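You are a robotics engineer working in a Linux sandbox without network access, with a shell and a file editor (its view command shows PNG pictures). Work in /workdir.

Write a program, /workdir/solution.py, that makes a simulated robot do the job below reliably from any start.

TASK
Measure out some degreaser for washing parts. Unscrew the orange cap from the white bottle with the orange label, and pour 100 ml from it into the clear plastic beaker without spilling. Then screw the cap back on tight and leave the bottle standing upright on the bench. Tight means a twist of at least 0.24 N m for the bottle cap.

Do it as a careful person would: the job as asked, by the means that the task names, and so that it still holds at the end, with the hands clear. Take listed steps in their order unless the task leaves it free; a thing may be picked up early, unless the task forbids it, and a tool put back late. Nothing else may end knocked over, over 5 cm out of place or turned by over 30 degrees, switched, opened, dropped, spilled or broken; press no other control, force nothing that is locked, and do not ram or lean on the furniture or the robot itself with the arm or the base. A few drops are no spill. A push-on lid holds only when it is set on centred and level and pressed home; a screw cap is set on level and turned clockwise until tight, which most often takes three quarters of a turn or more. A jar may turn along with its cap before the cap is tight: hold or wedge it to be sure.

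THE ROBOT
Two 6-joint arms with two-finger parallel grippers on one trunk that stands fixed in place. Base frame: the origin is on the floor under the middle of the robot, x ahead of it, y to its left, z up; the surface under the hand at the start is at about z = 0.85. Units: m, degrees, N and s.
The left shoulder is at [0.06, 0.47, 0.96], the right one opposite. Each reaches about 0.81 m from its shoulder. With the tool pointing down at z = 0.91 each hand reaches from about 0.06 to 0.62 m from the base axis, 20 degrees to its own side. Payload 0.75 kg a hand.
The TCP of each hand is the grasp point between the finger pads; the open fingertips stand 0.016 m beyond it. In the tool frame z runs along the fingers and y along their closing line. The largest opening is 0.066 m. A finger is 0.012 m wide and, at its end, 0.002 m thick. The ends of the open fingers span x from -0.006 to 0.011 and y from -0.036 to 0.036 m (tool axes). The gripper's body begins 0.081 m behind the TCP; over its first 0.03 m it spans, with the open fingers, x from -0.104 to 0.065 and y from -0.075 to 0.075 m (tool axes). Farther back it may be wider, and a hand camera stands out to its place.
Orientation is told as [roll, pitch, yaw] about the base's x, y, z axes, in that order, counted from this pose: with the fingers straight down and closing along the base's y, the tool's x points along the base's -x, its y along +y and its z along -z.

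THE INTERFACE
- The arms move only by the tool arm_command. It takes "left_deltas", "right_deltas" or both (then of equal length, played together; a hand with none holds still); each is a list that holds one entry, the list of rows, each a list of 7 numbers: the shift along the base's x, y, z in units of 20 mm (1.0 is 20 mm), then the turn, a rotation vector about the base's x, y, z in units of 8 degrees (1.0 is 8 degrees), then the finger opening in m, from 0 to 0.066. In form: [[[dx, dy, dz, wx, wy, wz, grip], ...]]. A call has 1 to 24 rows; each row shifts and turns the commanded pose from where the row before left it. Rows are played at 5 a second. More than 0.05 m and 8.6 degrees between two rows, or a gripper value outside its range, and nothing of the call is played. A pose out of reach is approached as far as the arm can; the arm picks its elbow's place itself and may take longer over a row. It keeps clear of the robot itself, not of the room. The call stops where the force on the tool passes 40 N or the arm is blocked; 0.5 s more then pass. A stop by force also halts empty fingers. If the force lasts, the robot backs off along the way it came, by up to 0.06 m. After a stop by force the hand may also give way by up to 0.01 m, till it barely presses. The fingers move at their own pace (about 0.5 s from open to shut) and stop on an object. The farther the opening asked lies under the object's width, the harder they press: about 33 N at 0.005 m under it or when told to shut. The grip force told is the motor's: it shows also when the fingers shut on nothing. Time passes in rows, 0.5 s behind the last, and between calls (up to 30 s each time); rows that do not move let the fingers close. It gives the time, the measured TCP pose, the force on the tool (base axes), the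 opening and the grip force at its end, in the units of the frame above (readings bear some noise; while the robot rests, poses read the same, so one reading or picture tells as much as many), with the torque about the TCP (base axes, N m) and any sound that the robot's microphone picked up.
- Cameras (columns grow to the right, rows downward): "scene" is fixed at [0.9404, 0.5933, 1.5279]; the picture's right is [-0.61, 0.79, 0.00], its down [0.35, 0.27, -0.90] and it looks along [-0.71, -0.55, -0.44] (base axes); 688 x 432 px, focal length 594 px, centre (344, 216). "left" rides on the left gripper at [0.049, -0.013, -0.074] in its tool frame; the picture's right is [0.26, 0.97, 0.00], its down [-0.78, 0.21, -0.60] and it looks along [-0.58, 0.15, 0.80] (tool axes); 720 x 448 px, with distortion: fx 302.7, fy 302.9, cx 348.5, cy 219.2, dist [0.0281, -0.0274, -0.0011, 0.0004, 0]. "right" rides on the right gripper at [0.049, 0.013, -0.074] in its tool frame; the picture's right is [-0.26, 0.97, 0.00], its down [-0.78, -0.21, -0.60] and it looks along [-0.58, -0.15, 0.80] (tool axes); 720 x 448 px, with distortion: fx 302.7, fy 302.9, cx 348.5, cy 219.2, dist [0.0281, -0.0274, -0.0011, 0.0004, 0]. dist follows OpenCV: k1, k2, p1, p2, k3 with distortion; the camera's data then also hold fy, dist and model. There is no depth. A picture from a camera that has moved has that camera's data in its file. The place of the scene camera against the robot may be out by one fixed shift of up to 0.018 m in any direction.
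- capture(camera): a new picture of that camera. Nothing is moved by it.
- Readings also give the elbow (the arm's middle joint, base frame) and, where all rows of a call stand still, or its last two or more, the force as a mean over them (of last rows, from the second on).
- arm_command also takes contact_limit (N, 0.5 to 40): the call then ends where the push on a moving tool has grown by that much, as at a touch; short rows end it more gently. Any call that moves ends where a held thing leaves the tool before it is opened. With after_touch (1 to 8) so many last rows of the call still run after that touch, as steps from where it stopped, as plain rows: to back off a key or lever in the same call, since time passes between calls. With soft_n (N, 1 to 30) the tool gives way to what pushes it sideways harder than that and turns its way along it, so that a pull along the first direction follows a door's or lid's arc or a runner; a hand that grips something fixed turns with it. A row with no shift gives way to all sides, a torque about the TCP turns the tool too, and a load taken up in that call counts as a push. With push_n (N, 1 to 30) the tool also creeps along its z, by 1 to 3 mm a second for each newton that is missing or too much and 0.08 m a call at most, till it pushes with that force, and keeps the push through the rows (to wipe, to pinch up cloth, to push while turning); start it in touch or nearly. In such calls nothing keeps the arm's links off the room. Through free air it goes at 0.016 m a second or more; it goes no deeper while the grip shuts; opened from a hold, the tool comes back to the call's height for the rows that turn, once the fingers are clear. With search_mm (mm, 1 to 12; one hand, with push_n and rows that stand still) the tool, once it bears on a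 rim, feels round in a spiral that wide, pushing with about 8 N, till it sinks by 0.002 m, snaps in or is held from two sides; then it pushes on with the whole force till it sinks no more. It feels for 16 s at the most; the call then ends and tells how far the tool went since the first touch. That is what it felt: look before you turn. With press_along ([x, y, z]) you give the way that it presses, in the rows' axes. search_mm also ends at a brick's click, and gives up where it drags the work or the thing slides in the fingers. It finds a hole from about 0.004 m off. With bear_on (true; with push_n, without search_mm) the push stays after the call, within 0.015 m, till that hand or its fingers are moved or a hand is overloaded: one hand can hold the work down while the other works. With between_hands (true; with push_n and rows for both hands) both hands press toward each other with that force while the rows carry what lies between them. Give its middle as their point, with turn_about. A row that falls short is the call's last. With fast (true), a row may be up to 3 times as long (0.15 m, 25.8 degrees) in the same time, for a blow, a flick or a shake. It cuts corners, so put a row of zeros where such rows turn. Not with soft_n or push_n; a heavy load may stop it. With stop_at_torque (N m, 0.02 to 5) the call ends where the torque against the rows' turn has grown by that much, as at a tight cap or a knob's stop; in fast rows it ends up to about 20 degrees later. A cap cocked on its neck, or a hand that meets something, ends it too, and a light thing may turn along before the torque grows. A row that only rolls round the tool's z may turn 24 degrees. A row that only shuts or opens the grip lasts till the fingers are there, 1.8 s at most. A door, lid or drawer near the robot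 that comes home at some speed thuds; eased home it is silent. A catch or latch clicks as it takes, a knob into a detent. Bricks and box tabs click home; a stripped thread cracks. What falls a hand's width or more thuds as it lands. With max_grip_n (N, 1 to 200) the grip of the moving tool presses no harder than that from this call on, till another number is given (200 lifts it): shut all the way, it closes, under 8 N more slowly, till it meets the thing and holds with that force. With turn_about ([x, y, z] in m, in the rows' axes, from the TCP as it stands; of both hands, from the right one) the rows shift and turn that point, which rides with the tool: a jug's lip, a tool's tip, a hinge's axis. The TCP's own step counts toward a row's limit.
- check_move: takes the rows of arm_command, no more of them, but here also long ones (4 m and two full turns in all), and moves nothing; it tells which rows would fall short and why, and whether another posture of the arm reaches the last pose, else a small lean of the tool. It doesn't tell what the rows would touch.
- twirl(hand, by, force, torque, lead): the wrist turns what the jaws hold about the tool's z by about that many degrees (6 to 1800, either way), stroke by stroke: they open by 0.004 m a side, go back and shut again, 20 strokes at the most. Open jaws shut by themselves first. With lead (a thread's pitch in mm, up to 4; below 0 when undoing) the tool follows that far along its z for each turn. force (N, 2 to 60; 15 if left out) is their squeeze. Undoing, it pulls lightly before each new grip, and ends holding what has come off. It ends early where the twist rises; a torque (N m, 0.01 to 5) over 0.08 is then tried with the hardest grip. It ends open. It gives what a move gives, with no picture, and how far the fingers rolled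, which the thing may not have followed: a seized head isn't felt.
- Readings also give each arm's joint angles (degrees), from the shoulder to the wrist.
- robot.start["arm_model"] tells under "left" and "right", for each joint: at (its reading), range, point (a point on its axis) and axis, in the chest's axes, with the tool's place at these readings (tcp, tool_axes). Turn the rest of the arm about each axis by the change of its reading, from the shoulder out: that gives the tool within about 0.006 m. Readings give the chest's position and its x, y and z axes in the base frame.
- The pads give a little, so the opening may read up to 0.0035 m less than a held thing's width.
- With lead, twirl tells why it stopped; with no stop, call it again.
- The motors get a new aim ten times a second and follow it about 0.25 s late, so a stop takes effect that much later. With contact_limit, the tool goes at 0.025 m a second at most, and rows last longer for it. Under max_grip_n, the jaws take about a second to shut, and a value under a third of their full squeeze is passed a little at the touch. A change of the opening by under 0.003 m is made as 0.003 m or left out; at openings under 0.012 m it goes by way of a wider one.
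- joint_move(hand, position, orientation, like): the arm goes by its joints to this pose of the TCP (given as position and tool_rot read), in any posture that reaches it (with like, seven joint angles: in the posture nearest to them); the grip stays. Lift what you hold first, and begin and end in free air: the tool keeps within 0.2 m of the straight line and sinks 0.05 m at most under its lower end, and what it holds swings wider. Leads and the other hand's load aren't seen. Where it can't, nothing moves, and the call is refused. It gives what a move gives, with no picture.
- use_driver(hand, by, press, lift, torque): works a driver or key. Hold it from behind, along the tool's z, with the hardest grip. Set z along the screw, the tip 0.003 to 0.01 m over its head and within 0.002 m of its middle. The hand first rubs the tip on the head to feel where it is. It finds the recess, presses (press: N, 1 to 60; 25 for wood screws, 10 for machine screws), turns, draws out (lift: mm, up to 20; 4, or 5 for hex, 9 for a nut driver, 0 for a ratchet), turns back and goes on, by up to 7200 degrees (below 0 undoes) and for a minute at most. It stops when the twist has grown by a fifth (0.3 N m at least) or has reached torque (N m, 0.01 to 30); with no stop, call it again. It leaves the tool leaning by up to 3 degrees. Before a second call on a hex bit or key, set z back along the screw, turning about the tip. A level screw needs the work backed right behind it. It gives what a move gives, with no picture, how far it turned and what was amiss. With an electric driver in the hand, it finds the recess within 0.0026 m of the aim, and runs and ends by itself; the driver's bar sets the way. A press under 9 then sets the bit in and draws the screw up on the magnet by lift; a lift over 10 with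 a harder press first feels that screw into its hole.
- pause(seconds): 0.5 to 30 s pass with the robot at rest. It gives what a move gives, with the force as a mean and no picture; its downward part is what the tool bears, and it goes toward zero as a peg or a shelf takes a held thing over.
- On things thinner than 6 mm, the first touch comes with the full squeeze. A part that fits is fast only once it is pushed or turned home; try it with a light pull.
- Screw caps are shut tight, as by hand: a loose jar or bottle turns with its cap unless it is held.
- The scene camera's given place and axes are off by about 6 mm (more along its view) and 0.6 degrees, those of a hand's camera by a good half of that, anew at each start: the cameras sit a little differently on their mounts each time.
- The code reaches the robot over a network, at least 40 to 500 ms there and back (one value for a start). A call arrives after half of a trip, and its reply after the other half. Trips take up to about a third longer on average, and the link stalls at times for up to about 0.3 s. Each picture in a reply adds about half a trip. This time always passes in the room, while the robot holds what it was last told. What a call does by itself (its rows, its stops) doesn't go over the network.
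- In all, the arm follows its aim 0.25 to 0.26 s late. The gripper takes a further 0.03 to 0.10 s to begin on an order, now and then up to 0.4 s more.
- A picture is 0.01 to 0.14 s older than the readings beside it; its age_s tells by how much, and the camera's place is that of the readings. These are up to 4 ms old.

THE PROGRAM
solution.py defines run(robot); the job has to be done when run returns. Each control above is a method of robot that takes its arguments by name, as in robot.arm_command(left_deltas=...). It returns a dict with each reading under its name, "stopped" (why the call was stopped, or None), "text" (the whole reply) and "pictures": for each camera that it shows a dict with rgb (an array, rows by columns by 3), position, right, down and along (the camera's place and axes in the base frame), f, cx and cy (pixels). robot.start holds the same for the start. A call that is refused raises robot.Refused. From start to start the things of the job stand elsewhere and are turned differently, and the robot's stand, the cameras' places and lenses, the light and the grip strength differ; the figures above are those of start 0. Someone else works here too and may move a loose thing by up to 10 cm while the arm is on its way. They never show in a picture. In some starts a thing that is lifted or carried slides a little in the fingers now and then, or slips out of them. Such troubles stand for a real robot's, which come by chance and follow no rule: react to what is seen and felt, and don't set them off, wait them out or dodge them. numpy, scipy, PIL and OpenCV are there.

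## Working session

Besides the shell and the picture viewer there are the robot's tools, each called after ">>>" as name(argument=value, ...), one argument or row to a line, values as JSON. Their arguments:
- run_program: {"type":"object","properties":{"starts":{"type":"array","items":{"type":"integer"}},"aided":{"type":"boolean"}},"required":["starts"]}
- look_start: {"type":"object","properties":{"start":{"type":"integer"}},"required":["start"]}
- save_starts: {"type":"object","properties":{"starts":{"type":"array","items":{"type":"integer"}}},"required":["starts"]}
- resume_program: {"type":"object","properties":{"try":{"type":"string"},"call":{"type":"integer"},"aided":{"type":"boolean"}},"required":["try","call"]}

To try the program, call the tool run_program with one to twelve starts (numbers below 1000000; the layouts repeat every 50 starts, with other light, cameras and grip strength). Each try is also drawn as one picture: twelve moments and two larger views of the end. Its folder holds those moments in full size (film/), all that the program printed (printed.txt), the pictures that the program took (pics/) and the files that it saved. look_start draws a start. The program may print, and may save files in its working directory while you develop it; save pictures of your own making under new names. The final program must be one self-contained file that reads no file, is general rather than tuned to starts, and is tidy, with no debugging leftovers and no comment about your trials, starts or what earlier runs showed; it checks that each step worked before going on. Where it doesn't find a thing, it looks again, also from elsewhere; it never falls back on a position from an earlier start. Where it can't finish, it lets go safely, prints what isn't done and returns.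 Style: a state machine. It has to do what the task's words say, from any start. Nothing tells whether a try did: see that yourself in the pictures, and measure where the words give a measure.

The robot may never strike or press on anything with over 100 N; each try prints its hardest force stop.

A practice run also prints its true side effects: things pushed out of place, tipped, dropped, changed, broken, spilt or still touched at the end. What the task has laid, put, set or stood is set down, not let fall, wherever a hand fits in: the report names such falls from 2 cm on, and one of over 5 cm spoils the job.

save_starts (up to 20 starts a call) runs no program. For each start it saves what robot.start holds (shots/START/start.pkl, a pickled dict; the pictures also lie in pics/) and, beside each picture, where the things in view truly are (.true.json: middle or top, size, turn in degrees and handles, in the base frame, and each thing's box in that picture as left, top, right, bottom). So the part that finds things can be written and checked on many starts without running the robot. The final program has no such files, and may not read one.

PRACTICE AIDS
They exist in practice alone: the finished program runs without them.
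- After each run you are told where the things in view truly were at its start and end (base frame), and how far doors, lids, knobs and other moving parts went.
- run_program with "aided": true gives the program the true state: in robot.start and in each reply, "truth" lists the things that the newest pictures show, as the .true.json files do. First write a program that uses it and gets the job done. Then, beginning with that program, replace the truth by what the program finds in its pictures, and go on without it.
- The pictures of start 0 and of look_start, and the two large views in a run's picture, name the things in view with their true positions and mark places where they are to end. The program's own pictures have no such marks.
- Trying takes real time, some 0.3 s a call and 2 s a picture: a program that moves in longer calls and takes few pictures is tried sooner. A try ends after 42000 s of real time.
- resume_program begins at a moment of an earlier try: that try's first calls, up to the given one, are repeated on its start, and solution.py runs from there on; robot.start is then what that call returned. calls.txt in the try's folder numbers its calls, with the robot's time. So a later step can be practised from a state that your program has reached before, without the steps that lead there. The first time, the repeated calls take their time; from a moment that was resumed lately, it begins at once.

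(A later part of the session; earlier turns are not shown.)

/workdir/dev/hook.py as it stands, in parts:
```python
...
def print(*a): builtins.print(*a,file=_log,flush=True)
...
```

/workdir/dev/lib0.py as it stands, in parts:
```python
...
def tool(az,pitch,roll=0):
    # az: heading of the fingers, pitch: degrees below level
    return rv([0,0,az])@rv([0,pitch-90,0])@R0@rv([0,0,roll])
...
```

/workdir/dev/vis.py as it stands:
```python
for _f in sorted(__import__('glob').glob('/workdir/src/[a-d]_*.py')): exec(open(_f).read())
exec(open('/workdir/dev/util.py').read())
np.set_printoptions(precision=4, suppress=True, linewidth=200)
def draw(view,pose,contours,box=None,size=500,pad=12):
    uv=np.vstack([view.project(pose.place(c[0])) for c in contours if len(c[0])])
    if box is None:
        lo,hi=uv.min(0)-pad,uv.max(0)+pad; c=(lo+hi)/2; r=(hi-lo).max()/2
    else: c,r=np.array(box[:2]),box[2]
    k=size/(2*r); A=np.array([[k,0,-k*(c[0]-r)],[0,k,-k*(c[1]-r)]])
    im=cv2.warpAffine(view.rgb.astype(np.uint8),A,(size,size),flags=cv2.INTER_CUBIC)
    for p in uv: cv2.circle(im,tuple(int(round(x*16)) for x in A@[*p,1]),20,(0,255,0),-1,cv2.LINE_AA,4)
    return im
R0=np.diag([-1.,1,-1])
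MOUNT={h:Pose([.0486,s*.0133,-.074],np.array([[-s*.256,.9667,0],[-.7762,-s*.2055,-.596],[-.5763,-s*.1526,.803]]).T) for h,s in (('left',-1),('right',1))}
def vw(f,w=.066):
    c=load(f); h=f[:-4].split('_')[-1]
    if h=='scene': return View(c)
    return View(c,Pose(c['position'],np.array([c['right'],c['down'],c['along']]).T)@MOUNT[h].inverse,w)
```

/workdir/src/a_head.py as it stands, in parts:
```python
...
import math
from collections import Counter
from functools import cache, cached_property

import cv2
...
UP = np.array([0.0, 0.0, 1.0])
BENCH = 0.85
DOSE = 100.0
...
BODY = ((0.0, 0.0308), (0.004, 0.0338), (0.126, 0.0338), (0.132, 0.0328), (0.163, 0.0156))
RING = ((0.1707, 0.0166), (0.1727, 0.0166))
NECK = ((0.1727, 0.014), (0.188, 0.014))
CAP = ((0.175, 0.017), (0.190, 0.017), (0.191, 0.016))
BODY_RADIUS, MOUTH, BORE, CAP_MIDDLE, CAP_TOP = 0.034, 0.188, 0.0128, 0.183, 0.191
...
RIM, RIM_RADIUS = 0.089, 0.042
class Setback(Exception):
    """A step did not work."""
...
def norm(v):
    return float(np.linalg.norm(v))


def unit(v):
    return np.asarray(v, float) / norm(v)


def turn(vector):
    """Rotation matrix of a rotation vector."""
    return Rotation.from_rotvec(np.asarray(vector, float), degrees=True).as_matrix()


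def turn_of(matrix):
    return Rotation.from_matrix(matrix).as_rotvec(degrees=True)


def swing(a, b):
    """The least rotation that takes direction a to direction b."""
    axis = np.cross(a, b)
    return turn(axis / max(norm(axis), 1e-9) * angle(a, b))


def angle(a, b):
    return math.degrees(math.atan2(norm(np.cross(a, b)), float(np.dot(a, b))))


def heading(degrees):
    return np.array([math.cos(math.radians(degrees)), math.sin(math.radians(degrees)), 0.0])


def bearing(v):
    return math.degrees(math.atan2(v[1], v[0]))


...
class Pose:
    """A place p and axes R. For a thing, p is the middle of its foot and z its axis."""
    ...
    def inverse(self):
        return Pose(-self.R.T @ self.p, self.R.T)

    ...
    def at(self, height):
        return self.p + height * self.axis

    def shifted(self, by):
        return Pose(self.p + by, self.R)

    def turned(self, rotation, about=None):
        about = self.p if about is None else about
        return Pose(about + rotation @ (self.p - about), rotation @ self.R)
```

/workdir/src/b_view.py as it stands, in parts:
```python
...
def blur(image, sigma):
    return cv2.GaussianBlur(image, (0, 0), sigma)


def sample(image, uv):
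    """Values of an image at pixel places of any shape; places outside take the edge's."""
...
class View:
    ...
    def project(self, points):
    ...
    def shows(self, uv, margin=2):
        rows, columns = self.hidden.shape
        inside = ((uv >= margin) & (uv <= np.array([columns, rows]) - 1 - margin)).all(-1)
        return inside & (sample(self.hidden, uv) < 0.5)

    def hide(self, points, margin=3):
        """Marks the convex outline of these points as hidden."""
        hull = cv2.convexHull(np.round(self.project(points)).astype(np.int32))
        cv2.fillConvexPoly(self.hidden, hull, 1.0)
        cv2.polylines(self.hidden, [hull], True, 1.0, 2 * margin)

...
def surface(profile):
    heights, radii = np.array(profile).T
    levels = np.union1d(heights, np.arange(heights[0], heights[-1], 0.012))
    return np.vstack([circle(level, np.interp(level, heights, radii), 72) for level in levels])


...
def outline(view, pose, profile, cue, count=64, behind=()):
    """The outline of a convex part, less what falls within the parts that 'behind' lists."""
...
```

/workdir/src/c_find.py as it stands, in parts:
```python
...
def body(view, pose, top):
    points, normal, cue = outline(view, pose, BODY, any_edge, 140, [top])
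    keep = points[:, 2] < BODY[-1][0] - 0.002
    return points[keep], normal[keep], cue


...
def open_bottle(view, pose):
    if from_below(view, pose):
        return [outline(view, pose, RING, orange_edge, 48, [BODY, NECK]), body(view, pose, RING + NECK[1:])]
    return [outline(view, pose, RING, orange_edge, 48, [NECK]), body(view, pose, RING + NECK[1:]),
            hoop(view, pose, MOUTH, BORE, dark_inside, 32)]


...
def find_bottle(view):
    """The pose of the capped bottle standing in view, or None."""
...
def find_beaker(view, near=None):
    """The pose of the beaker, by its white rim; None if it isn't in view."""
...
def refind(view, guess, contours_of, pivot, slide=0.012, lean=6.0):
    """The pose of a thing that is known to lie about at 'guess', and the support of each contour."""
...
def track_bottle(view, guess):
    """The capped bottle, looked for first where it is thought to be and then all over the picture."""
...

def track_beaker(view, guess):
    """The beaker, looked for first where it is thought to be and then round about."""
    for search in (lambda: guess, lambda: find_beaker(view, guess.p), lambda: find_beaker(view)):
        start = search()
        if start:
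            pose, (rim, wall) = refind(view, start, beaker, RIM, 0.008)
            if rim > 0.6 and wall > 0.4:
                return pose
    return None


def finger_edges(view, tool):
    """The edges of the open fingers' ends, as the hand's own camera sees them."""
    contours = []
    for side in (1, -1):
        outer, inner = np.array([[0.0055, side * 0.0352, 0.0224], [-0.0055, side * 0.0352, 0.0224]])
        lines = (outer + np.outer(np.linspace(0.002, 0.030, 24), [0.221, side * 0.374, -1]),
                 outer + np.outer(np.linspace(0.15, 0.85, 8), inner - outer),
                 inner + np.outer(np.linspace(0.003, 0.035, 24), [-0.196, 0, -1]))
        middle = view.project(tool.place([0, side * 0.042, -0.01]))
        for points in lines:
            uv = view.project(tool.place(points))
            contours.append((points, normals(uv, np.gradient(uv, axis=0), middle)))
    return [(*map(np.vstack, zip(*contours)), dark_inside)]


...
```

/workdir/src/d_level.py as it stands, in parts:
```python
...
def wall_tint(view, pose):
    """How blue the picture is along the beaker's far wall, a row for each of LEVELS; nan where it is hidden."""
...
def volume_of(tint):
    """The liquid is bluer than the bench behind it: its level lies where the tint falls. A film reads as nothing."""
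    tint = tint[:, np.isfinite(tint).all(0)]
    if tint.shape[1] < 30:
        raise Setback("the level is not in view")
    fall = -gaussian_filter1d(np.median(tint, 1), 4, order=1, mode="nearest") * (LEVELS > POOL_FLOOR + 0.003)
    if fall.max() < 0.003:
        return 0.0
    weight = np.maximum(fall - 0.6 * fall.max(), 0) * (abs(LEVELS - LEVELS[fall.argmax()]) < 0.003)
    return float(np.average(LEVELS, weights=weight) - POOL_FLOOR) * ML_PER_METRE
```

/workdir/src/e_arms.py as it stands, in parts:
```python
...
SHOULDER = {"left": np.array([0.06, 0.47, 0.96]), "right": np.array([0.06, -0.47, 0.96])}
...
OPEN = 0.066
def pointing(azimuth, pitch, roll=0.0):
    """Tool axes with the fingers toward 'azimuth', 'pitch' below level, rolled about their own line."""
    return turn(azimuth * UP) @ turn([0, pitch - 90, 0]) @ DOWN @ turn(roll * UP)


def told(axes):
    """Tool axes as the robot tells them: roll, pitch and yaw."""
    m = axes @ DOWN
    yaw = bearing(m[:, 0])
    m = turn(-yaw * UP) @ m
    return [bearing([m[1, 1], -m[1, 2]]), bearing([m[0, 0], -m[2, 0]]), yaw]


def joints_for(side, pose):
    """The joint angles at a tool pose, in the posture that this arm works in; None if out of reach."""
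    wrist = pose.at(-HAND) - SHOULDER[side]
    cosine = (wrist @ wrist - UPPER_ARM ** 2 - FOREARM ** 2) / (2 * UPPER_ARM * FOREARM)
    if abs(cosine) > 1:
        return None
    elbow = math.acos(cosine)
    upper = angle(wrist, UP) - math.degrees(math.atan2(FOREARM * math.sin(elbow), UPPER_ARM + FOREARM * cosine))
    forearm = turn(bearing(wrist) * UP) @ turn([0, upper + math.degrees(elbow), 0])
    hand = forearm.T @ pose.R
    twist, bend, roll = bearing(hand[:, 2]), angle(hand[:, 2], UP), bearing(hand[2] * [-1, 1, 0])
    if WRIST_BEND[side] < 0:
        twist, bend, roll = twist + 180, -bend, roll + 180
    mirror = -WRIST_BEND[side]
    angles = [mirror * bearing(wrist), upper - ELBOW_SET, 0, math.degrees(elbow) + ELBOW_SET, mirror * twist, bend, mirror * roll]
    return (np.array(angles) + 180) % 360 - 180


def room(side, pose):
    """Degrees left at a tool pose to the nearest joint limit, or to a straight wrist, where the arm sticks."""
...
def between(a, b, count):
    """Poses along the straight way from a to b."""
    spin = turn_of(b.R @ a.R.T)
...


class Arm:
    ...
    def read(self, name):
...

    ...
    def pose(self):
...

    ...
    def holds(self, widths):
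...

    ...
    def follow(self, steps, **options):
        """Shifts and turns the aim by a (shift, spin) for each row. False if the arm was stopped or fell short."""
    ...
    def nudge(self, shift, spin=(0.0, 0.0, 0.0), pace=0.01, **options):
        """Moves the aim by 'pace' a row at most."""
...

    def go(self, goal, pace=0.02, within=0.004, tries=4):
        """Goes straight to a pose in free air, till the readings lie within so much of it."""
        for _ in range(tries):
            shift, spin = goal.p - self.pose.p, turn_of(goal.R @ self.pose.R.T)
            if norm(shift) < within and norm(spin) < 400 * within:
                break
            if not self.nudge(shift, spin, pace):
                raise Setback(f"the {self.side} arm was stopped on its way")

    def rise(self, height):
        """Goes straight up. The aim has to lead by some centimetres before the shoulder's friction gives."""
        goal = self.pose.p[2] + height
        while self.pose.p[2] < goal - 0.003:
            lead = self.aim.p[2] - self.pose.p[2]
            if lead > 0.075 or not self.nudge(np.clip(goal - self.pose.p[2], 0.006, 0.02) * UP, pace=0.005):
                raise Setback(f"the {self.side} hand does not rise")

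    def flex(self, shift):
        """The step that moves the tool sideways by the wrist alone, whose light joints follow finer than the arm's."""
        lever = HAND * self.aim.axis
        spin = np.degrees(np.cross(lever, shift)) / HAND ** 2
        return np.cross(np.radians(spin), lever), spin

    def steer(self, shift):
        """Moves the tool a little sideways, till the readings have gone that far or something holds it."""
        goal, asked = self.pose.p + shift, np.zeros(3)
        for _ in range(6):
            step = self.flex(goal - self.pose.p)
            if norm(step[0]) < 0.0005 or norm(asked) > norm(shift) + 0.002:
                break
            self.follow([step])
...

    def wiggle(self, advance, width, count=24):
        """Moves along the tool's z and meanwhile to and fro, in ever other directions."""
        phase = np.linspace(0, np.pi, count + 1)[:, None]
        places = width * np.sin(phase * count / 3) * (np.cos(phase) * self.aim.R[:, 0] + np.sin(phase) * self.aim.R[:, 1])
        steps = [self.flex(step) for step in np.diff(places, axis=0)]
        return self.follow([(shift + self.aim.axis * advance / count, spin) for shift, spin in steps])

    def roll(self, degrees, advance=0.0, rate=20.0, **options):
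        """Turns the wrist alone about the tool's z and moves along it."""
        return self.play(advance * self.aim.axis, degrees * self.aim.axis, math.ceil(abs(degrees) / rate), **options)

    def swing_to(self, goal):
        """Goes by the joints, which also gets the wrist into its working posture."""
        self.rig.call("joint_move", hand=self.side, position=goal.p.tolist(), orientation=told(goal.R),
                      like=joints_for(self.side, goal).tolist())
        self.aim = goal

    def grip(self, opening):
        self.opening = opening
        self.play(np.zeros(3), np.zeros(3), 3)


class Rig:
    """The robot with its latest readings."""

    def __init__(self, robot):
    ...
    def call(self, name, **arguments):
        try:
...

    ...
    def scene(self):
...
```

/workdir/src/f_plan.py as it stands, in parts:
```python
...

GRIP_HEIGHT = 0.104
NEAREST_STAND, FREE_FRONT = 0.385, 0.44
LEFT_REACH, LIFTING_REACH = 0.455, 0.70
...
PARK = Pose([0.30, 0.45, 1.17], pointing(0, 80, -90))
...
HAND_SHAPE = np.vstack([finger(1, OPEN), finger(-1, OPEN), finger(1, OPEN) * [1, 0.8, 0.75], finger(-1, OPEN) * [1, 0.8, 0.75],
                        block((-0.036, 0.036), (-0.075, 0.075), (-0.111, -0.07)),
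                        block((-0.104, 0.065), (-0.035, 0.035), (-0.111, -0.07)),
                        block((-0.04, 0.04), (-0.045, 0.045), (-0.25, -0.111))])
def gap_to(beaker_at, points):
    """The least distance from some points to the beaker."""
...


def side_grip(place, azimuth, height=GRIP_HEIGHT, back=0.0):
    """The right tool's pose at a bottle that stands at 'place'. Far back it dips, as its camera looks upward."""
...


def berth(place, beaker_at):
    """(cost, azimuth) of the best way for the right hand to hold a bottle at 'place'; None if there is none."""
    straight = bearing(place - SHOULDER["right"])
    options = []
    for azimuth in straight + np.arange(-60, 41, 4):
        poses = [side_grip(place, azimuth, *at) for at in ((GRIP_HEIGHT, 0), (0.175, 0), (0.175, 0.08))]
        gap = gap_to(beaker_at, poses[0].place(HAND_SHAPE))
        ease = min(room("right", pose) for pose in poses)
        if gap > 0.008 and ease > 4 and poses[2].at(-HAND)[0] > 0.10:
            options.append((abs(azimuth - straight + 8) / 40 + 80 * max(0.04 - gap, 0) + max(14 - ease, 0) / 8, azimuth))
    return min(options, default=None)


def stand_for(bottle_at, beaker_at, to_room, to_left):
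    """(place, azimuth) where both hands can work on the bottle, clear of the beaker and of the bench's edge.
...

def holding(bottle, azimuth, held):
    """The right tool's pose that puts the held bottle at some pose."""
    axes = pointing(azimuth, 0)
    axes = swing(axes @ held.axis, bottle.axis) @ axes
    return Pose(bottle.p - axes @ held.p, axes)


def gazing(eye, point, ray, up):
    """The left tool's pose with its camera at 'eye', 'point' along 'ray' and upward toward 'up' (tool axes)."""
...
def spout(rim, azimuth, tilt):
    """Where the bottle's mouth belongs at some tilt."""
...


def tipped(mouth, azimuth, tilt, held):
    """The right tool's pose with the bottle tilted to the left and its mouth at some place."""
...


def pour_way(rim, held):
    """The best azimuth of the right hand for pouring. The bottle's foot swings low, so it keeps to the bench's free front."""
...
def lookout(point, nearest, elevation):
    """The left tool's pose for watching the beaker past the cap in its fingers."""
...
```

```bash
cd /workdir; cat > /tmp/q4.py <<'E'
exec(open('dev/vis.py').read())
for s in (1,3,6,7,8,9):
    st=sorted(glob.glob(f'runs/039_start{s}/state_*.txt'),key=lambda f:int(f.split('_')[-1][:-4]))
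    D=[eval(open(f).read()) for f in st]; d=[d for d in D if d['tag']=='carry'][0]; cap=d['job']['cap']; ce=d['left']['camera_error']; out=[]
    fs=sorted(glob.glob(f'runs/039_start{s}/pics/*left.png'))[5::3]
    for f in fs:
        v=vw(f,.032); v.hidden[:]=0; v.eye=v.eye+v.tool.R@ce
        p,(a,)=refind(v,v.tool@cap,loose_cap,CAP_MIDDLE,.003,1.); q,(b,)=refind(v,v.tool@cap,loose_cap,CAP_MIDDLE,.012,20.)
        out.append(f"{a:.2f}/{b:.2f}/{angle(q.axis,(v.tool@cap).axis):.0f}/{norm(q.at(CAP_MIDDLE)-p.at(CAP_MIDDLE))*1000:.0f}")
    print(s,' '.join(out))
E
time python /tmp/q4.py; head -30 runs/039_start1/calls.txt; ls runs/039_start1 | grep -v state_
```

```text
1 0.75/0.73/8/1 0.78/0.78/2/0 0.76/0.77/1/0 0.78/0.78/1/0 0.75/0.78/0/0 0.78/0.78/0/0 0.78/0.77/0/0 0.79/0.77/1/0 0.78/0.78/1/0 0.77/0.77/1/0 0.77/0.77/0/0 0.77/0.77/1/0 0.85/0.83/2/0 0.80/0.80/2/0
3 0.78/0.76/3/0 0.78/0.78/1/0 0.78/0.78/1/0 0.78/0.78/1/0 0.76/0.76/1/0 0.77/0.76/1/0 0.75/0.75/2/0 0.76/0.76/2/0 0.77/0.79/2/0 0.78/0.75/2/0 0.75/0.75/2/0
6 0.72/0.70/5/2 0.80/0.80/1/0 0.79/0.79/1/0 0.82/0.83/1/0 0.80/0.80/1/0 0.79/0.77/1/0 0.78/0.81/2/0 0.81/0.81/1/0 0.77/0.77/1/0 0.77/0.76/1/0 0.80/0.77/1/0 0.80/0.80/1/0 0.79/0.77/1/0 0.78/0.80/1/0 0.77/0.75/0/0 0.76/0.76/0/0 0.62/0.61/11/4
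7 0.76/0.76/2/0 0.84/0.84/1/0 0.82/0.84/1/0 0.79/0.81/1/0 0.78/0.77/1/0 0.82/0.81/1/0 0.78/0.80/1/0 0.81/0.81/1/0 0.78/0.79/2/0 0.81/0.81/1/0 0.82/0.82/1/0 0.83/0.84/1/0 0.82/0.82/1/0
8 0.79/0.77/2/0 0.77/0.77/2/0 0.78/0.80/3/0 0.76/0.77/3/0 0.77/0.74/4/0 0.76/0.75/3/0 0.77/0.77/2/0 0.77/0.77/2/0 0.79/0.77/3/0 0.76/0.75/3/0
9 0.79/0.78/2/0 0.79/0.80/2/0 0.79/0.80/2/0 0.79/0.80/1/0 0.78/0.78/1/0 0.79/0.80/1/0 0.80/0.80/1/0 0.79/0.80/2/0 0.79/0.79/1/0 0.78/0.80/2/0 0.79/0.81/2/0
1 2.0 s joint_move
2 2.3 s capture
3 6.7 s joint_move
4 8.9 s arm_command
5 10.5 s arm_command
6 11.8 s pause
7 12.1 s capture
8 13.3 s capture
9 16.0 s arm_command
10 17.1 s arm_command
11 18.4 s pause
12 18.7 s capture
13 19.6 s capture
14 21.5 s arm_command
15 22.8 s pause
16 23.1 s capture
17 26.0 s arm_command
18 27.2 s arm_command
19 28.5 s pause
20 28.8 s capture
21 30.6 s arm_command
22 31.6 s arm_command
23 33.0 s pause
24 33.3 s capture
25 34.7 s arm_command
26 35.6 s arm_command
27 36.7 s arm_command
28 37.7 s arm_command
29 38.8 s arm_command
30 40.0 s pause
calls.txt
film
film.png
log.txt
pics
printed.txt
solution.py
real	0m21.918s
user	0m21.237s
sys	0m1.137s
```

```bash
cd /workdir; cp -r src dev/src_ctx4; python - <<'E'
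import re
def sub(f,a,b,n=1):
    s=open(f).read(); assert s.count(a)>=1,(f,a); open(f,'w').write(s.replace(a,b) if n==0 else s.replace(a,b,n))
# head
sub('src/a_head.py','from collections import Counter\n','from collections import Counter\nfrom contextlib import suppress\n')
# find
f='src/c_find.py'
sub(f,'[outline(view, pose, RING, orange_edge, 48, [BODY, NECK]), body(view, pose, RING + NECK[1:])]','[outline(view, pose, RING, orange_edge, 48, [BODY]), body(view, pose, RING + NECK[1:])]')
sub(f,'''def track_beaker(view, guess):''','''def track_open_bottle(view, guess):
    for slide in (0.012, 0.04):
        pose, (ring, white, *_) = refind(view, guess, open_bottle, MOUTH, slide)
        if ring > 0.5 and white > 0.5:
            return pose
    return None


def track_beaker(view, guess):''')
sub(f,'''def finger_edges(view, tool):''','''def grounded(view, pose, pivot, height):
    """The pose, slid along the line of sight till its foot is at some height."""
    sight = pose.at(pivot) - view.eye
    return pose.shifted(sight * (height - pose.p[2]) / sight[2])


def label_of(view, pose):
    """The bottle's wall on the camera's side, unrolled: a row for each millimetre of height."""
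    around = np.radians(bearing(pose.inverse.place(view.eye)) + np.arange(-45, 46, 1.5))
    points = np.stack(np.broadcast_arrays(BODY_RADIUS * np.cos(around), BODY_RADIUS * np.sin(around),
                                          np.arange(0.054, 0.122, 0.001)[:, None]), -1)
    return blur(np.clip(sample(view.orange, view.project(pose.place(points))), 0, 0.2), 1.5)


def label_moved(label, before):
    """Whether the label lies elsewhere than before, by more than a few millimetres."""
    middle = before[6:-6, 8:-8]
    return cv2.matchTemplate(label, middle, cv2.TM_SQDIFF).min() / middle.size > 0.8 * (middle.var() + 0.0012)


def finger_edges(view, tool):''')
# level
sub('src/d_level.py','if fall.max() < 0.003:','if fall.max() < 0.0055:')
sub('src/d_level.py','A film reads as nothing.','A shallow pool reads as nothing.')
# plan
f='src/f_plan.py'
sub(f,'GRIP_HEIGHT = 0.104','GRIP_HEIGHT = 0.100')
sub(f,'gap > 0.008','gap > 0.005')
sub(f,'''def holding(bottle, azimuth, held):''','''def cap_grip(start, goal):
    """The best axes of the left tool for carrying the bottle by its cap from one place to another."""
    straight = bearing(start - SHOULDER["left"])

    def merit(axes):
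        poses = [Pose(place + (CAP_TOP + rise) * UP, axes) for place in (start, (start + goal) / 2, goal) for rise in (0, 0.06)]
        return min(min(room("left", pose) for pose in poses), 18) - angle(axes[:, 2], -UP) / 20

    return max((pointing(straight + off, pitch) for off in (0, 15, 30) for pitch in range(25, 86, 5)), key=merit)


def holding(bottle, azimuth, held):''')
# arms
f='src/e_arms.py'
s=open(f).read()
a=s.index('    def go(self, goal'); b=s.index('    def flex(self')
s=s[:a]+'''    def go(self, goal, pace=0.02, within=0.004, tries=4):
        """Goes straight to a pose in free air, till the readings lie within so much of it. The aim leads only so far."""
        for _ in range(tries):
            shift, spin = goal.p - self.pose.p, turn_of(goal.R @ self.pose.R.T)
            if norm(shift) < within and norm(spin) < 400 * within:
                break
            aim = np.clip(self.aim.p + shift, goal.p - [0.03, 0.03, 0.015], goal.p + [0.03, 0.03, 0.08])
            if not self.nudge(aim - self.aim.p, spin, pace):
                raise Setback(f"the {self.side} arm was stopped on its way")

    def rise(self, height):
        """Goes straight up. The aim has to lead by some centimetres before the shoulder's friction gives."""
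        goal = self.pose.p[2] + height
        while self.pose.p[2] < goal - 0.003:
            lead = self.aim.p[2] - self.pose.p[2]
            if lead > 0.075 or not self.nudge(np.clip(goal - self.pose.p[2], 0.006, 0.02) * UP, pace=0.005):
                raise Setback(f"the {self.side} hand does not rise")

    def land(self):
        """Lowers what the hand holds till the hand no longer follows its aim."""
        heights = [self.pose.p[2]]
        while len(heights) < 30:
            self.nudge(-0.006 * UP, pace=0.003)
            heights.append(self.pose.p[2])
            under_way = heights[0] - heights[-1] > 0.005
            if len(heights) > 2 and heights[-3] - heights[-1] < 0.003 and self.aim.p[2] < heights[-1] + 0.012 * under_way:
                return
        raise Setback(f"the {self.side} hand does not feel the bench")

'''+s[b:]
a=s.index('    def wiggle(self'); b=s.index('    def roll(self')
s=s[:a]+'''    def rub(self, shift, advance, count=18):
        """Moves sideways and along the tool's z, rolling to and fro so that what it holds slides rather than sticks."""
        step, spin = self.flex(shift / count)
        self.follow([(step + self.aim.axis * advance / count, spin + self.aim.axis * (8 if row % 6 < 3 else -8)) for row in range(count)])

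'''+s[b:]
a=s.index('    def swing_to(self'); b=s.index('    def grip(self')
s=s[:a]+'''    def swing_to(self, goal):
        """Goes by the joints, which also gets the wrist into its working posture. Where that is refused, it starts from higher up."""
        angles = joints_for(self.side, goal)
        if angles is None:
            raise Setback(f"the {self.side} arm does not reach that far")
        for _ in range(3):
            with suppress(Setback):
                self.rig.call("joint_move", hand=self.side, position=goal.p.tolist(), orientation=told(goal.R), like=angles.tolist())
                self.aim = goal
                return
            self.go(self.pose.shifted(0.04 * UP + 0.25 * (goal.p - self.pose.p)), 0.015, 0.015, 2)
        self.go(goal, 0.02, 0.015)

'''+s[b:]
open(f,'w').write(s)
E
cat > src/g_job.py <<'E'


# ---------------------------------------------------------------- the job

WRIST_END, CAP_GRIP = 165, 0.002
BOTTLE_WIDTHS, CAP_WIDTHS = (0.056, 0.0655), (0.026, 0.037)
SAFE_TILT, LAST_TILT, PULSE, STOP_LAG = 58.0, 112.0, 5.0, 1.8
HOOK_TILT, HOOK_SHIFT = 8.0, 0.0045
TIGHT, FIRM = 0.29, 0.37
CAP_REST = np.array([0.40, 0.30, BENCH])
WATCH_RAY = (-0.25, 0.05, 1.0)
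WATCHES = (((0.26, 0.34, 1.26), (0.45, 0.03, 0.93)), ((0.30, 0.20, 1.28), (0.45, -0.20, 0.90)),
           ((0.28, 0.40, 1.30), (0.45, 0.18, 0.93)), ((0.38, 0.28, 1.22), (0.42, -0.08, 0.90)))
MOST_VISITS = {"survey": 6, "fetch": 2, "regrip": 4, "unscrew": 6, "seat": 5, "tighten": 7, "let_go": 3}
MOST_POURS = 5


class Job:
    """The state machine. Each state is a method that checks its own work and returns the next state.

    Each arm reads the same spot differently. Places are kept as the right arm reads them.
    """

    def __init__(self, robot):
        self.rig = Rig(robot)
        self.left, self.right = self.rig.left, self.rig.right
        self.visits = Counter()
        self.bench = BENCH            # its height as the scene camera sees it
        self.bottle = None            # the bottle where it stands, or last stood
        self.beaker_at = None         # the middle of the beaker's rim
        self.to_room = np.zeros(3)    # from the right arm's places to the scene camera's
        self.to_left = None           # from the right arm's places to the left arm's
        self.azimuth = None           # from where the right hand holds the standing bottle
        self.held = None              # the bottle in the right tool's frame
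        self.label = None             # how its label looked to the right camera
        self.aloft = self.loose = False
        self.cap = None               # the cap in the left tool's frame, told as the bottle that it would close
        self.mouth = None             # the open bottle as the left camera last saw it
        self.beaker = None            # the beaker as the left camera last saw it
        self.rim = None               # where the rim has proved to be while pouring
        self.way, self.tilt = None, 0.0
        self.dry, self.wet = 0.0, False   # the tint of the beaker's wall before anything went in
        self.volume, self.flow = 0.0, 0.0
        self.turned, self.idle = 0.0, 0.0  # how far the cap is screwed on, and the twist while it turned freely
        self.opened = self.dosed = self.tight = self.standing = False

    def run(self):
        state = self.survey
        while state:
            name = state.__name__
            self.visits[name] += 1
            if self.visits[name] > MOST_VISITS.get(name, 12):
                self.give_up()
                break
            try:
                state = state()
            except Setback as setback:
                print(f"{name}: {setback}")
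                state = self.take_stock
        self.report()

    @property
    def to_pour(self):
        """After too many failed pours the bottle is at least closed again."""
        return not self.dosed and self.visits["carry"] < MOST_POURS

    # ------------------------------------------------------------ looking

    def watch(self, number=0):
        """Takes the left hand up and out of the way, to where it overlooks the bench."""
        eye, point = WATCHES[number]
        goal = gazing(np.array(eye), point, WATCH_RAY, (-1, 0, 0))
        if norm(goal.p - self.left.pose.p) > 0.03:
            self.left.swing_to(goal)

    def views(self):
        """Pictures to search in, from ever more places."""
        yield self.rig.scene()
        for number in range(len(WATCHES)):
            self.watch(number)
            yield self.left.look()
            if number % 2:
                yield self.rig.scene()

    def find_both(self, view, near=None):
        """The capped bottle and the beaker, or None for each. The scene camera tells distance best by the bench's height."""
        bottle, beaker = None if self.opened else find_bottle(view), find_beaker(view, near)
        if view.on_hand:
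            return bottle, beaker
        if bottle and beaker:
            self.bench = (bottle.p[2] + beaker.p[2]) / 2
        return bottle and grounded(view, bottle, CAP_MIDDLE, self.bench), beaker and grounded(view, beaker, RIM, self.bench)

    def survey(self):
        self.watch()
        bottle = beaker = None
        for view in self.views():
            bottle, beaker = (known or seen for known, seen in zip((bottle, beaker), self.find_both(view)))
            if bottle and beaker:
                self.bottle = Pose([*(bottle.at(CAP_MIDDLE) - self.to_room)[:2], BENCH])
                self.beaker_at = beaker.at(RIM) - self.to_room
                self.watch()
                return self.approach
        raise Setback("the bottle is not to be seen" if bottle is None else "the beaker is not to be seen")

    def check_beaker(self):
        """Looks where the beaker stands now, measured from the bottle. If it is hidden, it is taken to have stayed."""
        for look in (self.rig.scene, self.left.look):
            view = look()
            bottle, beaker = self.find_both(view, self.beaker_at + self.to_room)
            shift = self.to_room
            if bottle and norm((bottle.at(CAP_MIDDLE) - self.bottle.at(CAP_MIDDLE))[:2]) < 0.07:
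                shift = (bottle.at(CAP_MIDDLE) - self.bottle.at(CAP_MIDDLE)) * [1, 1, 0]
            if not view.on_hand:
                self.beaker_at, self.to_room = self.beaker_at + self.to_room - shift, shift
            if beaker:
                self.beaker_at = beaker.at(RIM) - shift
                return

    # ------------------------------------------------------------ taking the bottle

    def hover(self, azimuth, height, back, within):
        """Brings the right hand to a place by the bottle and looks. Returns how far the top was from where it was thought."""
        cap = self.bottle.at(CAP_MIDDLE)
        goal = side_grip(cap, azimuth, cap[2] - BENCH - CAP_MIDDLE + height, back)
        self.right.go(goal.turned(swing(UP, self.bottle.axis)), 0.02 if back else 0.01, within, 6)
        seen = (track_open_bottle if self.opened else track_bottle)(self.right.look(), self.bottle)
        if seen is None:
            raise Setback("the right hand does not see the bottle")
        self.bottle = seen if back < 0.1 else Pose(seen.at(CAP_MIDDLE) - CAP_MIDDLE * UP)
        return norm(seen.at(CAP_MIDDLE) - cap)

    def approach(self):
        """Looks at the bottle from well before it and chooses the way to it."""
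        if self.right.read("joint angles")[5] > 0:
            self.right.swing_to(Pose([0.42, -0.27, 1.11], pointing(28, 0)))
        straight = bearing(self.bottle.p - SHOULDER["right"]) - 8
        self.right.go(side_grip(self.bottle.p, straight, 0.245, 0.2), 0.04, 0.02)
        self.hover(straight, 0.18, 0.2, 0.008)
        if not self.choose_way():
            return self.fetch
        return self.straddle if self.hover(self.azimuth, 0.175, 0.08, 0.004) < 0.025 else self.approach

    def choose_way(self):
        self.check_beaker()
        way = berth(self.bottle.p, self.beaker_at)
        if way:
            self.azimuth = way[1]
        return way is not None

    def fetch(self):
        """Where the right hand has no way to the bottle, the left one carries it by its cap to a better place."""
        left, seen = self.left, Pose([*(self.bottle.p + self.to_room)[:2], BENCH])
        shift = (stand_for(self.bottle.p, self.beaker_at, self.to_room, self.to_room)[0] - self.bottle.p) * [1, 1, 0]
        axes = cap_grip(seen.p, seen.p + shift)
        left.swing_to(Pose(seen.at(CAP_TOP + 0.04) - 0.07 * axes[:, 2], axes))
        for back in (0.04, 0.02, 0.0, 0.0):
            seen = self.sight_cap(seen)
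            left.go(Pose(seen.at(CAP_TOP - 0.004) - back * axes[:, 2], axes), 0.008, 0.002)
        left.grip(0.0)
        if not left.holds(CAP_WIDTHS):
            raise Setback("the left hand missed the cap")
        left.rise(0.018)
        left.go(left.pose.shifted(shift), 0.012, 0.008)
        left.land()
        self.free_left()
        return self.survey

    def straddle(self):
        """The bottle is as wide as the open fingers, so they go round its neck and slide down over the shoulder."""
        if not self.opened and not self.choose_way():
            return self.approach
        miss = self.hover(self.azimuth, 0.175, 0.08, 0.004)
        if miss > 0.012:
            return self.straddle if miss < 0.03 or self.opened else self.approach
        self.hover(self.azimuth, 0.170, 0.0, 0.003)
        for _ in range(3):
            if self.hover(self.azimuth, 0.150, 0.0, 0.0015) < 0.002:
                break
        return self.grasp

    def grasp(self):
        right = self.right
        start, neck = right.pose, self.bottle.at(0.150)
        for drop in (0.023, 0.150 - GRIP_HEIGHT):
            right.go(Pose(neck - drop * UP, start.R), 0.005, 0.003, 3)
        right.grip(0.0)
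        if not right.holds(BOTTLE_WIDTHS):
            raise Setback("the right hand missed the bottle")
        view = right.look()
        self.held, self.loose = Pose([GRIP_HEIGHT, 0, 0], turn([0, -90, 0])), False
        if not self.opened:
            self.fit_hold(view, 0.012, 6)
        self.label = label_of(view, view.tool @ self.held)
        self.bottle = right.pose @ self.held
        return self.bring

    def fit_hold(self, view, slide, lean):
        """Measures how the bottle lies in the right hand. False if the picture does not tell."""
        seen, (top, white) = refind(view, view.tool @ self.held, open_bottle if self.opened else closed_bottle, 0.15, slide, lean)
        if top > 0.5 and white > 0.4:
            self.held = view.tool.inverse @ seen
        return top > 0.5 and white > 0.4

    def check_hold(self):
        """Sees by its label whether the bottle has slid in the right hand, and if so, whether it is still held well."""
        if not self.right.holds(BOTTLE_WIDTHS):
            raise Setback("the bottle is not in the right hand")
        view = self.right.look()
        if label_moved(label_of(view, view.tool @ self.held), self.label):
            print("the bottle has slid in the fingers")
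            self.loose = not self.fit_hold(view, 0.035, 12) or self.held.inverse.p[2] > GRIP_HEIGHT + 0.014
            self.label = label_of(view, view.tool @ self.held)

    def regrip(self):
        """Lets the standing bottle go, to take it anew."""
        height, self.held = self.held.inverse.p[2], None
        self.right.grip(OPEN)
        self.right.rise(max(0.160 - height, 0.02))
        self.bottle = Pose(self.bottle.at(CAP_MIDDLE) - CAP_MIDDLE * UP)
        return self.straddle

    # ------------------------------------------------------------ moving the bottle

    def clearance(self, tool):
        """How far the right hand and the bottle in it would be from the beaker."""
        return gap_to(self.beaker_at, tool.place(np.vstack([HAND_SHAPE, self.held.place(surface(BODY))])))

    def lift(self):
        """Takes the bottle off the bench. Far out the shoulder is too weak for that, so the bottle is slid in first."""
        arm, height, self.aloft = self.right, self.right.pose.p[2], True
        for _ in range(7):
            outward = (arm.pose.p - SHOULDER["right"]) * [1, 1, 0]
            while norm(outward) < LIFTING_REACH + 0.025 and arm.aim.p[2] - arm.pose.p[2] < 0.06:
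                if not arm.nudge(0.012 * UP, pace=0.006):
                    break
                if arm.pose.p[2] > height + 0.008:
                    return
            ways = [-0.018 * heading(bearing(outward) + off) for off in (0, -25, 25, -50, 50)]
            ways = [way for way in ways if self.clearance(arm.pose.shifted(way)) > 0.01]
            if not ways or not arm.holds(BOTTLE_WIDTHS):
                break
            arm.nudge((arm.pose.p[2] + 0.035 - arm.aim.p[2]) * UP)
            arm.nudge(ways[0], pace=0.004)
        raise Setback("the right arm does not lift the bottle")

    def bring(self):
        """Stands the bottle where the left hand reaches its top from above."""
        self.check_beaker()
        to_left = self.to_room if self.to_left is None else self.to_left
        place, azimuth = stand_for(self.bottle.p, self.beaker_at, self.to_room, to_left)
        shift = (place - self.bottle.p) * [1, 1, 0]
        if norm(shift) > 0.005 and not self.aloft:
            self.lift()
        if self.aloft:
            self.check_hold()
            self.bottle = self.bottle.turned(turn((azimuth - self.azimuth) * UP)).shifted(shift)
            self.azimuth = azimuth
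            self.move_over_stand()
            self.set_down()
        if self.loose:
            return self.regrip
        if not self.opened:
            return self.centre
        return self.carry if self.to_pour else self.offer

    def move_over_stand(self):
        """Carries the bottle just over the bench, or high where the beaker is in the way."""
        start, goal = self.right.pose, holding(self.bottle.shifted(0.02 * UP), self.azimuth, self.held)
        if start.p[2] > goal.p[2] + 0.04 or min(map(self.clearance, between(start, goal, 8))) < 0.012:
            goal = goal.shifted((RIM + 0.01) * UP)
            self.right.go(start.shifted(max(goal.p[2] - start.p[2], 0) * UP), 0.01, 0.008)
        self.right.go(goal, 0.015, 0.008, 3)

    def set_down(self):
        self.check_hold()
        goal = holding(self.bottle, self.azimuth, self.held)
        if self.right.pose.p[2] > goal.p[2] + 0.05:
            self.right.go(goal.shifted(0.04 * UP), 0.008, 0.006, 3)
        self.right.land()
        self.check_hold()
        self.aloft, self.bottle = False, Pose((self.right.pose @ self.held).p, self.bottle.R)

    # ------------------------------------------------------------ taking the cap off

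    def in_line(self, bottle, height):
        """The left tool's pose on the bottle's axis at some height, rolled as it is now."""
        now = self.left.pose
        return Pose(bottle.at(height), swing(now.axis, -bottle.axis) @ now.R)

    def sight_cap(self, guess):
        seen = track_bottle(self.left.look(), guess)
        if seen is None:
            raise Setback("the left hand does not see the cap")
        return seen

    def centre(self):
        """Brings the open left hand over the cap."""
        place = np.r_[(self.bottle.p + (self.to_room if self.to_left is None else self.to_left))[:2], BENCH]
        azimuth = bearing(place - SHOULDER["left"])
        self.left.swing_to(Pose(place + (CAP_TOP + 0.075) * UP - 0.02 * heading(azimuth), pointing(azimuth, 82)))
        seen = self.sight_cap(Pose(place))
        known, self.to_left = self.to_left is not None, seen.at(CAP_TOP) - CAP_TOP * UP - self.bottle.p
        if not known and room("left", self.in_line(seen, CAP_TOP + 0.04)) < 12:
            return self.bring
        self.left.go(self.in_line(seen, CAP_TOP + 0.04), 0.015, 0.004)
        return self.unscrew if self.to_pour else self.retake

    def take_cap(self, wrist):
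        """Shuts the left hand on the cap, along the bottle's axis and with the wrist at some angle."""
        left, self.cap = self.left, None
        if left.opening != OPEN:
            left.grip(OPEN)
        left.roll(left.wrist - wrist)
        seen = self.sight_cap(Pose(self.bottle.p + self.to_left))
        if left.pose.p[2] > seen.at(CAP_TOP + 0.025)[2]:
            left.go(self.in_line(seen, CAP_TOP + 0.022), 0.01, 0.002)
            seen = self.sight_cap(seen)
        for _ in range(4):
            goal = self.in_line(seen, CAP_TOP + CAP_GRIP)
            if norm(goal.p - left.pose.p) < 0.0015 and angle(goal.axis, left.pose.axis) < 0.8:
                break
            left.go(goal, 0.006, 0.0008, 6)
            seen = self.sight_cap(seen)
        cap = left.pose.inverse @ seen
        left.grip(0.0)
        if not left.holds(CAP_WIDTHS):
            raise Setback("the left hand missed the cap")
        self.cap = cap

    def pull_cap(self):
        """Lifts the cap gently. Where it holds on to the bottle, the hand goes back down."""
        left = self.left
        start, bottle_height = left.pose, self.right.pose.p[2]
        for _ in range(8):
            left.nudge(-0.008 * start.axis, pace=0.004)
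            if self.right.pose.p[2] > bottle_height + 0.004 or not left.holds(CAP_WIDTHS):
                break
            if left.pose.p[2] > start.p[2] + 0.02:
                self.opened, self.mouth = True, start @ self.cap
                self.sight_mouth(0.008)
                left.go(left.pose.shifted(0.04 * UP), 0.015, 0.015)
                return True
        left.go(start, 0.005, 0.002)
        return False

    def unscrew(self):
        """Turns the cap as far as the wrist goes. If it doesn't come off then, it gets another turn."""
        self.take_cap(-WRIST_END)
        self.left.roll(-2 * WRIST_END, -0.0025, 15)
        if not self.pull_cap():
            return self.unscrew
        return self.carry if self.to_pour else self.offer

    def past_cap(self, settle=0.5):
        """A picture of the left camera, with the cap in the fingers masked out. Notes where the cap has shifted."""
        view = self.left.look(settle)
        if not self.left.holds(CAP_WIDTHS):
            raise Setback("the cap is not in the left hand")
        fingers, view.hidden = view.hidden, np.zeros_like(view.hidden)
        cap, (sure,) = refind(view, view.tool @ self.cap, loose_cap, CAP_MIDDLE, 0.003, 1.0)
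        if sure > 0.5:
            self.cap = self.cap.shifted(view.tool.inverse.place(cap.at(CAP_MIDDLE)) - self.cap.at(CAP_MIDDLE))
        if sure < 0.7:
            other, (surer,) = refind(view, view.tool @ self.cap, loose_cap, CAP_MIDDLE, 0.012, 20)
            if surer > max(sure + 0.05, 0.65):
                cap, self.cap = other, view.tool.inverse @ other
        view.hidden = fingers
        view.hide(cap.place(surface(CAP)), 2)
        return view

    def sight_mouth(self, slide):
        view = self.past_cap()
        for reach in (slide, slide + 0.025):
            seen, (ring, white, *_) = refind(view, self.mouth, open_bottle, MOUTH, reach, 4)
            if ring > 0.5 and white > 0.4:
                self.mouth = seen
                return
        raise Setback("the left hand does not see the open bottle")

    # ------------------------------------------------------------ pouring

    def over_beaker(self, tilt, rise=0.0):
        return tipped(spout(self.rim, self.way, tilt) + rise * UP, self.way, tilt, self.held)

    def carry(self):
        """Takes the open bottle upright to a place over the beaker."""
        self.left.swing_to(PARK)
        self.check_beaker()
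        self.rim = np.array([*self.beaker_at[:2], self.bottle.p[2] + RIM])
        self.way = pour_way(self.rim, self.held)
        self.lift()
        self.check_hold()
        if not self.loose:
            start = self.right.pose
            inward = -0.03 * unit(start.p - SHOULDER["right"])
            self.right.go(Pose([*(start.p + inward)[:2], self.over_beaker(0, 0.03).p[2]], start.R), 0.01, 0.008)
            self.check_hold()
        if self.loose:
            return self.bring
        self.right.go(self.over_beaker(0, 0.03), 0.015, 0.008)
        return self.take_aim

    def sight_beaker(self, view, still):
        """Finds the beaker anew. If it is farther off than 'still' it has been moved, and the rim's place follows."""
        seen = track_beaker(view, self.beaker)
        if seen is None:
            raise Setback("the left hand does not see the beaker")
        shift, self.beaker = (seen.at(RIM) - self.beaker.at(RIM)) * [1, 1, 0], seen
        if norm(shift) > still:
            self.rim, self.beaker_at, self.dry = self.rim + shift, self.beaker_at + shift, 0.0
        return norm(shift) > still

    def sight_spout(self, view, *slides):
        """Measures the rim's place from the bottle's mouth, if the picture shows it."""
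        read, level = self.right.pose @ self.held, swing(UP, self.beaker.axis)
        guess = read.turned(level, self.rim).shifted(self.beaker.at(RIM) - self.rim)
        for slide in slides if view.shows(view.project(guess.at(MOUTH)), 15) else ():
            seen, (ring, white, *_) = refind(view, guess, open_bottle, MOUTH, slide)
            if ring > 0.7 and white > 0.5:
                self.rim = read.at(MOUTH) - level.T @ (seen.at(MOUTH) - self.beaker.at(RIM))
                return True
        return False

    def take_aim(self):
        """Tilts the bottle short of pouring and sets it over the beaker, as one picture shows both."""
        self.beaker = Pose([*(self.beaker_at + self.to_room)[:2], BENCH])
        self.left.swing_to(lookout(self.beaker.at(0.075), 0.37, 36))
        if self.sight_beaker(self.past_cap(), 0.045):
            return self.follow_beaker
        for tilt in (20, 40, SAFE_TILT):
            self.tilt = tilt
            self.right.go(self.over_beaker(tilt, 0.025), 0.012, 0.008, 2)
        self.check_hold()
        if self.loose:
            return self.put_back
        for slides in ((0.06, 0.025), (0.015, 0.04)):
            view = self.past_cap()
            if self.sight_beaker(view, 0.015):
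                return self.follow_beaker
            if not self.sight_spout(view, *slides):
                raise Setback("the left hand does not see the bottle's mouth")
            self.right.go(self.over_beaker(self.tilt), 0.008, 0.004)
        self.left.go(lookout(self.beaker.at(0.035), 0.27, 33), 0.012, 0.006)
        view = self.past_cap()
        if self.sight_beaker(view, 0.03):
            raise Setback("the beaker was moved")
        if not self.wet:
            self.dry = wall_tint(view, self.beaker)
        return self.pour

    def follow_beaker(self):
        print("the beaker was moved")
        self.set_upright()
        self.left.swing_to(PARK)
        self.way = pour_way(self.rim, self.held)
        self.right.go(self.over_beaker(0, 0.03), 0.012, 0.008)
        return self.take_aim

    def tip(self, tilt):
        """Rolls the bottle to some tilt and keeps its mouth over the beaker."""
        miss = self.over_beaker(tilt).p - self.right.pose.p
        spin, self.tilt = (self.tilt - tilt) * self.right.aim.axis, tilt
        if not self.right.nudge(miss * (norm(miss) > 0.005), spin, 0.01):
            raise Setback("the right arm was stopped while pouring")

    def gauge(self):
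        """Reads the level, and keeps track of the beaker and the bottle's mouth."""
        view = self.past_cap(0)
        if not self.right.holds(BOTTLE_WIDTHS):
            raise Setback("the bottle is not in the right hand")
        if self.sight_beaker(view, 0.012):
            raise Setback("the beaker was moved")
        volume = volume_of(wall_tint(view, self.beaker) - self.dry)
        self.wet = self.wet or volume > 0
        self.sight_spout(view, 0.012, 0.035)
        return volume

    def pour(self):
        """Tilts on while the level rises too slowly. The stream makes waves, so it is stopped well short of the dose."""
        marks, unread = [], 0
        now = tipped_at = self.rig.time
        while self.tilt < LAST_TILT:
            volume, tilt = self.gauge(), self.tilt
            cycle, now = self.rig.time - now, self.rig.time
            unread = unread + 1 if marks and not volume else 0
            self.flow = 8.0
            if volume:
                marks = [mark for mark in marks if mark[0] > now - 6.5] + [(now, volume)]
                if len(marks) > 2:
                    times, volumes = np.transpose(marks)
                    self.flow, volume = np.polyfit(times - now, volumes, 1)
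            if unread > 1 or volume + (STOP_LAG + cycle) * np.clip(self.flow, 3.5, 10) > DOSE - 8:
                self.right.roll(PULSE, rate=2.5)
                self.tilt -= PULSE
                return self.top_up
            if not marks:
                tilt, tipped_at = tilt + max((88 - tilt) / 8, min(0.6 * cycle, 1.1)), now
            elif self.flow < 2.4 and now > tipped_at + 5:
                tilt, tipped_at = tilt + 1, now
            self.tip(tilt)
        raise Setback("the bottle gives no more")

    def top_up(self):
        """Reads the calm level and adds what is missing in pulses. 'gain' is what a pulse of full length is thought to give."""
        gain, share = 3.2 * np.clip(self.flow, 4, 10), 0.0
        for _ in range(12):
            self.rig.call("pause", seconds=2.0)
            volume = self.gauge()
            if volume < self.volume - 15:
                raise Setback("the level is not to be read")
            if share:
                gain = max(0.6 * (volume - self.volume) / share, 0.5 * gain)
            self.volume, missing = volume, DOSE - volume
            if missing < 2.5:
                self.dosed = True
                return self.put_back
            if missing > 40:
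                self.tip(self.tilt + PULSE)
                return self.pour
            self.tip(self.tilt + np.clip((missing - gain) / 18, 0, 1))
            rows = int(np.clip(16 * missing / gain - 2, 0, 14))
            share, gain = (rows + 2) / 16, max(gain, missing)
            spins = [-PULSE / 5] * 5 + [0] * rows + [PULSE / 5] * 5
            if not self.right.follow([(np.zeros(3), spin * self.right.aim.axis) for spin in spins]):
                raise Setback("the right arm was stopped while pouring")
        raise Setback("the level does not reach the dose")

    def set_upright(self):
        for tilt in (75, 66, SAFE_TILT, 40, 20, 0):
            if tilt < self.tilt:
                self.right.go(self.over_beaker(tilt, min(0.001 * (85 - tilt), 0.03)), 0.012, 0.008, 2)
                self.tilt = tilt

    def put_back(self):
        self.set_upright()
        if norm(self.left.pose.p - PARK.p) > 0.04:
            self.left.go(self.left.pose.shifted(0.06 * UP + 0.2 * (PARK.p - self.left.pose.p)), 0.02, 0.02, 2)
            self.left.swing_to(PARK)
        return self.bring

    # ------------------------------------------------------------ putting the cap on

    def over_mouth(self, lift):
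        """The left tool's pose with the cap in line with the bottle and so far over its seat."""
        cap = self.left.pose @ self.cap
        tool = self.left.pose.turned(swing(cap.axis, self.mouth.axis), cap.at(CAP_MIDDLE))
        return tool.shifted(self.mouth.at(CAP_MIDDLE + lift) - cap.at(CAP_MIDDLE))

    def cap_gap(self):
        """How high the cap in the left hand is over its seat."""
        return float((self.left.pose @ self.cap).at(CAP_MIDDLE)[2] - self.mouth.at(CAP_MIDDLE)[2])

    def offer(self):
        """Brings the cap over the mouth, with the wrist wound back."""
        left, self.mouth = self.left, Pose(self.bottle.p + self.to_left)
        azimuth = bearing(self.mouth.p - SHOULDER["left"])
        left.swing_to(Pose(self.mouth.at(CAP_TOP + 0.075) - 0.015 * heading(azimuth), pointing(azimuth, 82, -WRIST_END + 15)))
        left.roll(left.wrist - WRIST_END)
        self.sight_mouth(0.03)
        left.go(self.over_mouth(0.045), 0.012, 0.004)
        self.sight_mouth(0.008)
        self.to_left = self.mouth.at(CAP_TOP) - CAP_TOP * UP - self.bottle.p
        return self.seat

    def hook(self, low):
        """Lowers the cap aslant, with its skirt beyond one side of the neck, draws it back against the neck and levels it."""
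        left = self.left
        goal = self.over_mouth(0.022)
        goal = goal.turned(turn(HOOK_TILT * np.cross(UP, low)), (goal @ self.cap).at(CAP[0][0])).shifted(HOOK_SHIFT * low)
        left.go(goal, 0.008, 0.002)
        left.steer(goal.p - left.pose.p)
        left.nudge((0.007 - self.cap_gap()) * UP, pace=0.003)
        left.rub(-0.010 * low, 0.003)
        goal = self.over_mouth(self.cap_gap() - 0.008)
        left.nudge(goal.p - left.pose.p, turn_of(goal.R @ left.pose.R.T), 0.003)

    def seat(self):
        """Gets the cap down over the neck. Where it stays on the rim, the next try is from another side."""
        left = self.left
        for attempt in range(3):
            left.go(self.over_mouth(0.028), 0.008, 0.002)
            self.sight_mouth(0.005)
            self.hook(heading(bearing(left.pose.p - SHOULDER["left"]) + 90 + 120 * attempt))
            self.past_cap()
            if self.cap_gap() < 0.0075:
                self.opened, self.turned = False, 0.0
                askew = norm(self.cap.at(CAP_MIDDLE)[:2]) > 0.003 or angle(self.cap.axis, -UP) > 4
                return self.retake if askew else self.tighten
            left.rise(0.012)
        raise Setback("the cap does not go onto the neck")

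    def retake(self):
        self.take_cap(WRIST_END)
        self.left.nudge((self.left.pose.p[2] - 0.002 - self.left.aim.p[2]) * UP, pace=0.005)
        return self.tighten

    def tighten(self):
        """Screws the cap down till the twist rises, then on in small steps till it is firm or the wrist is at its end."""
        left, start, free = self.left, self.left.wrist, True
        if not self.turned:
            left.roll(40, 0.0004)
            self.idle = float(np.clip(left.twist, 0.03, 0.10))
            free = left.roll(160, 0.0015, 14, stop_at_torque=0.2)
        if free:
            left.roll(left.wrist + WRIST_END - 12, 0.0008, 2.5, stop_at_torque=0.12)
        twists = [0.0]
        while left.wrist > -WRIST_END - 5 and twists[-1] < FIRM and len(twists) < 20:
            left.roll(1.5)
            twists.append(left.twist - self.idle)
        self.turned += start - left.wrist
        if not left.holds(CAP_WIDTHS):
            raise Setback("the left hand slipped off the cap")
        if np.mean(twists[-2:]) > TIGHT or twists[-1] > FIRM:
            if self.turned < 150 and self.visits["seat"] < 3:
                print("the cap has jammed on its thread")
                return self.unscrew
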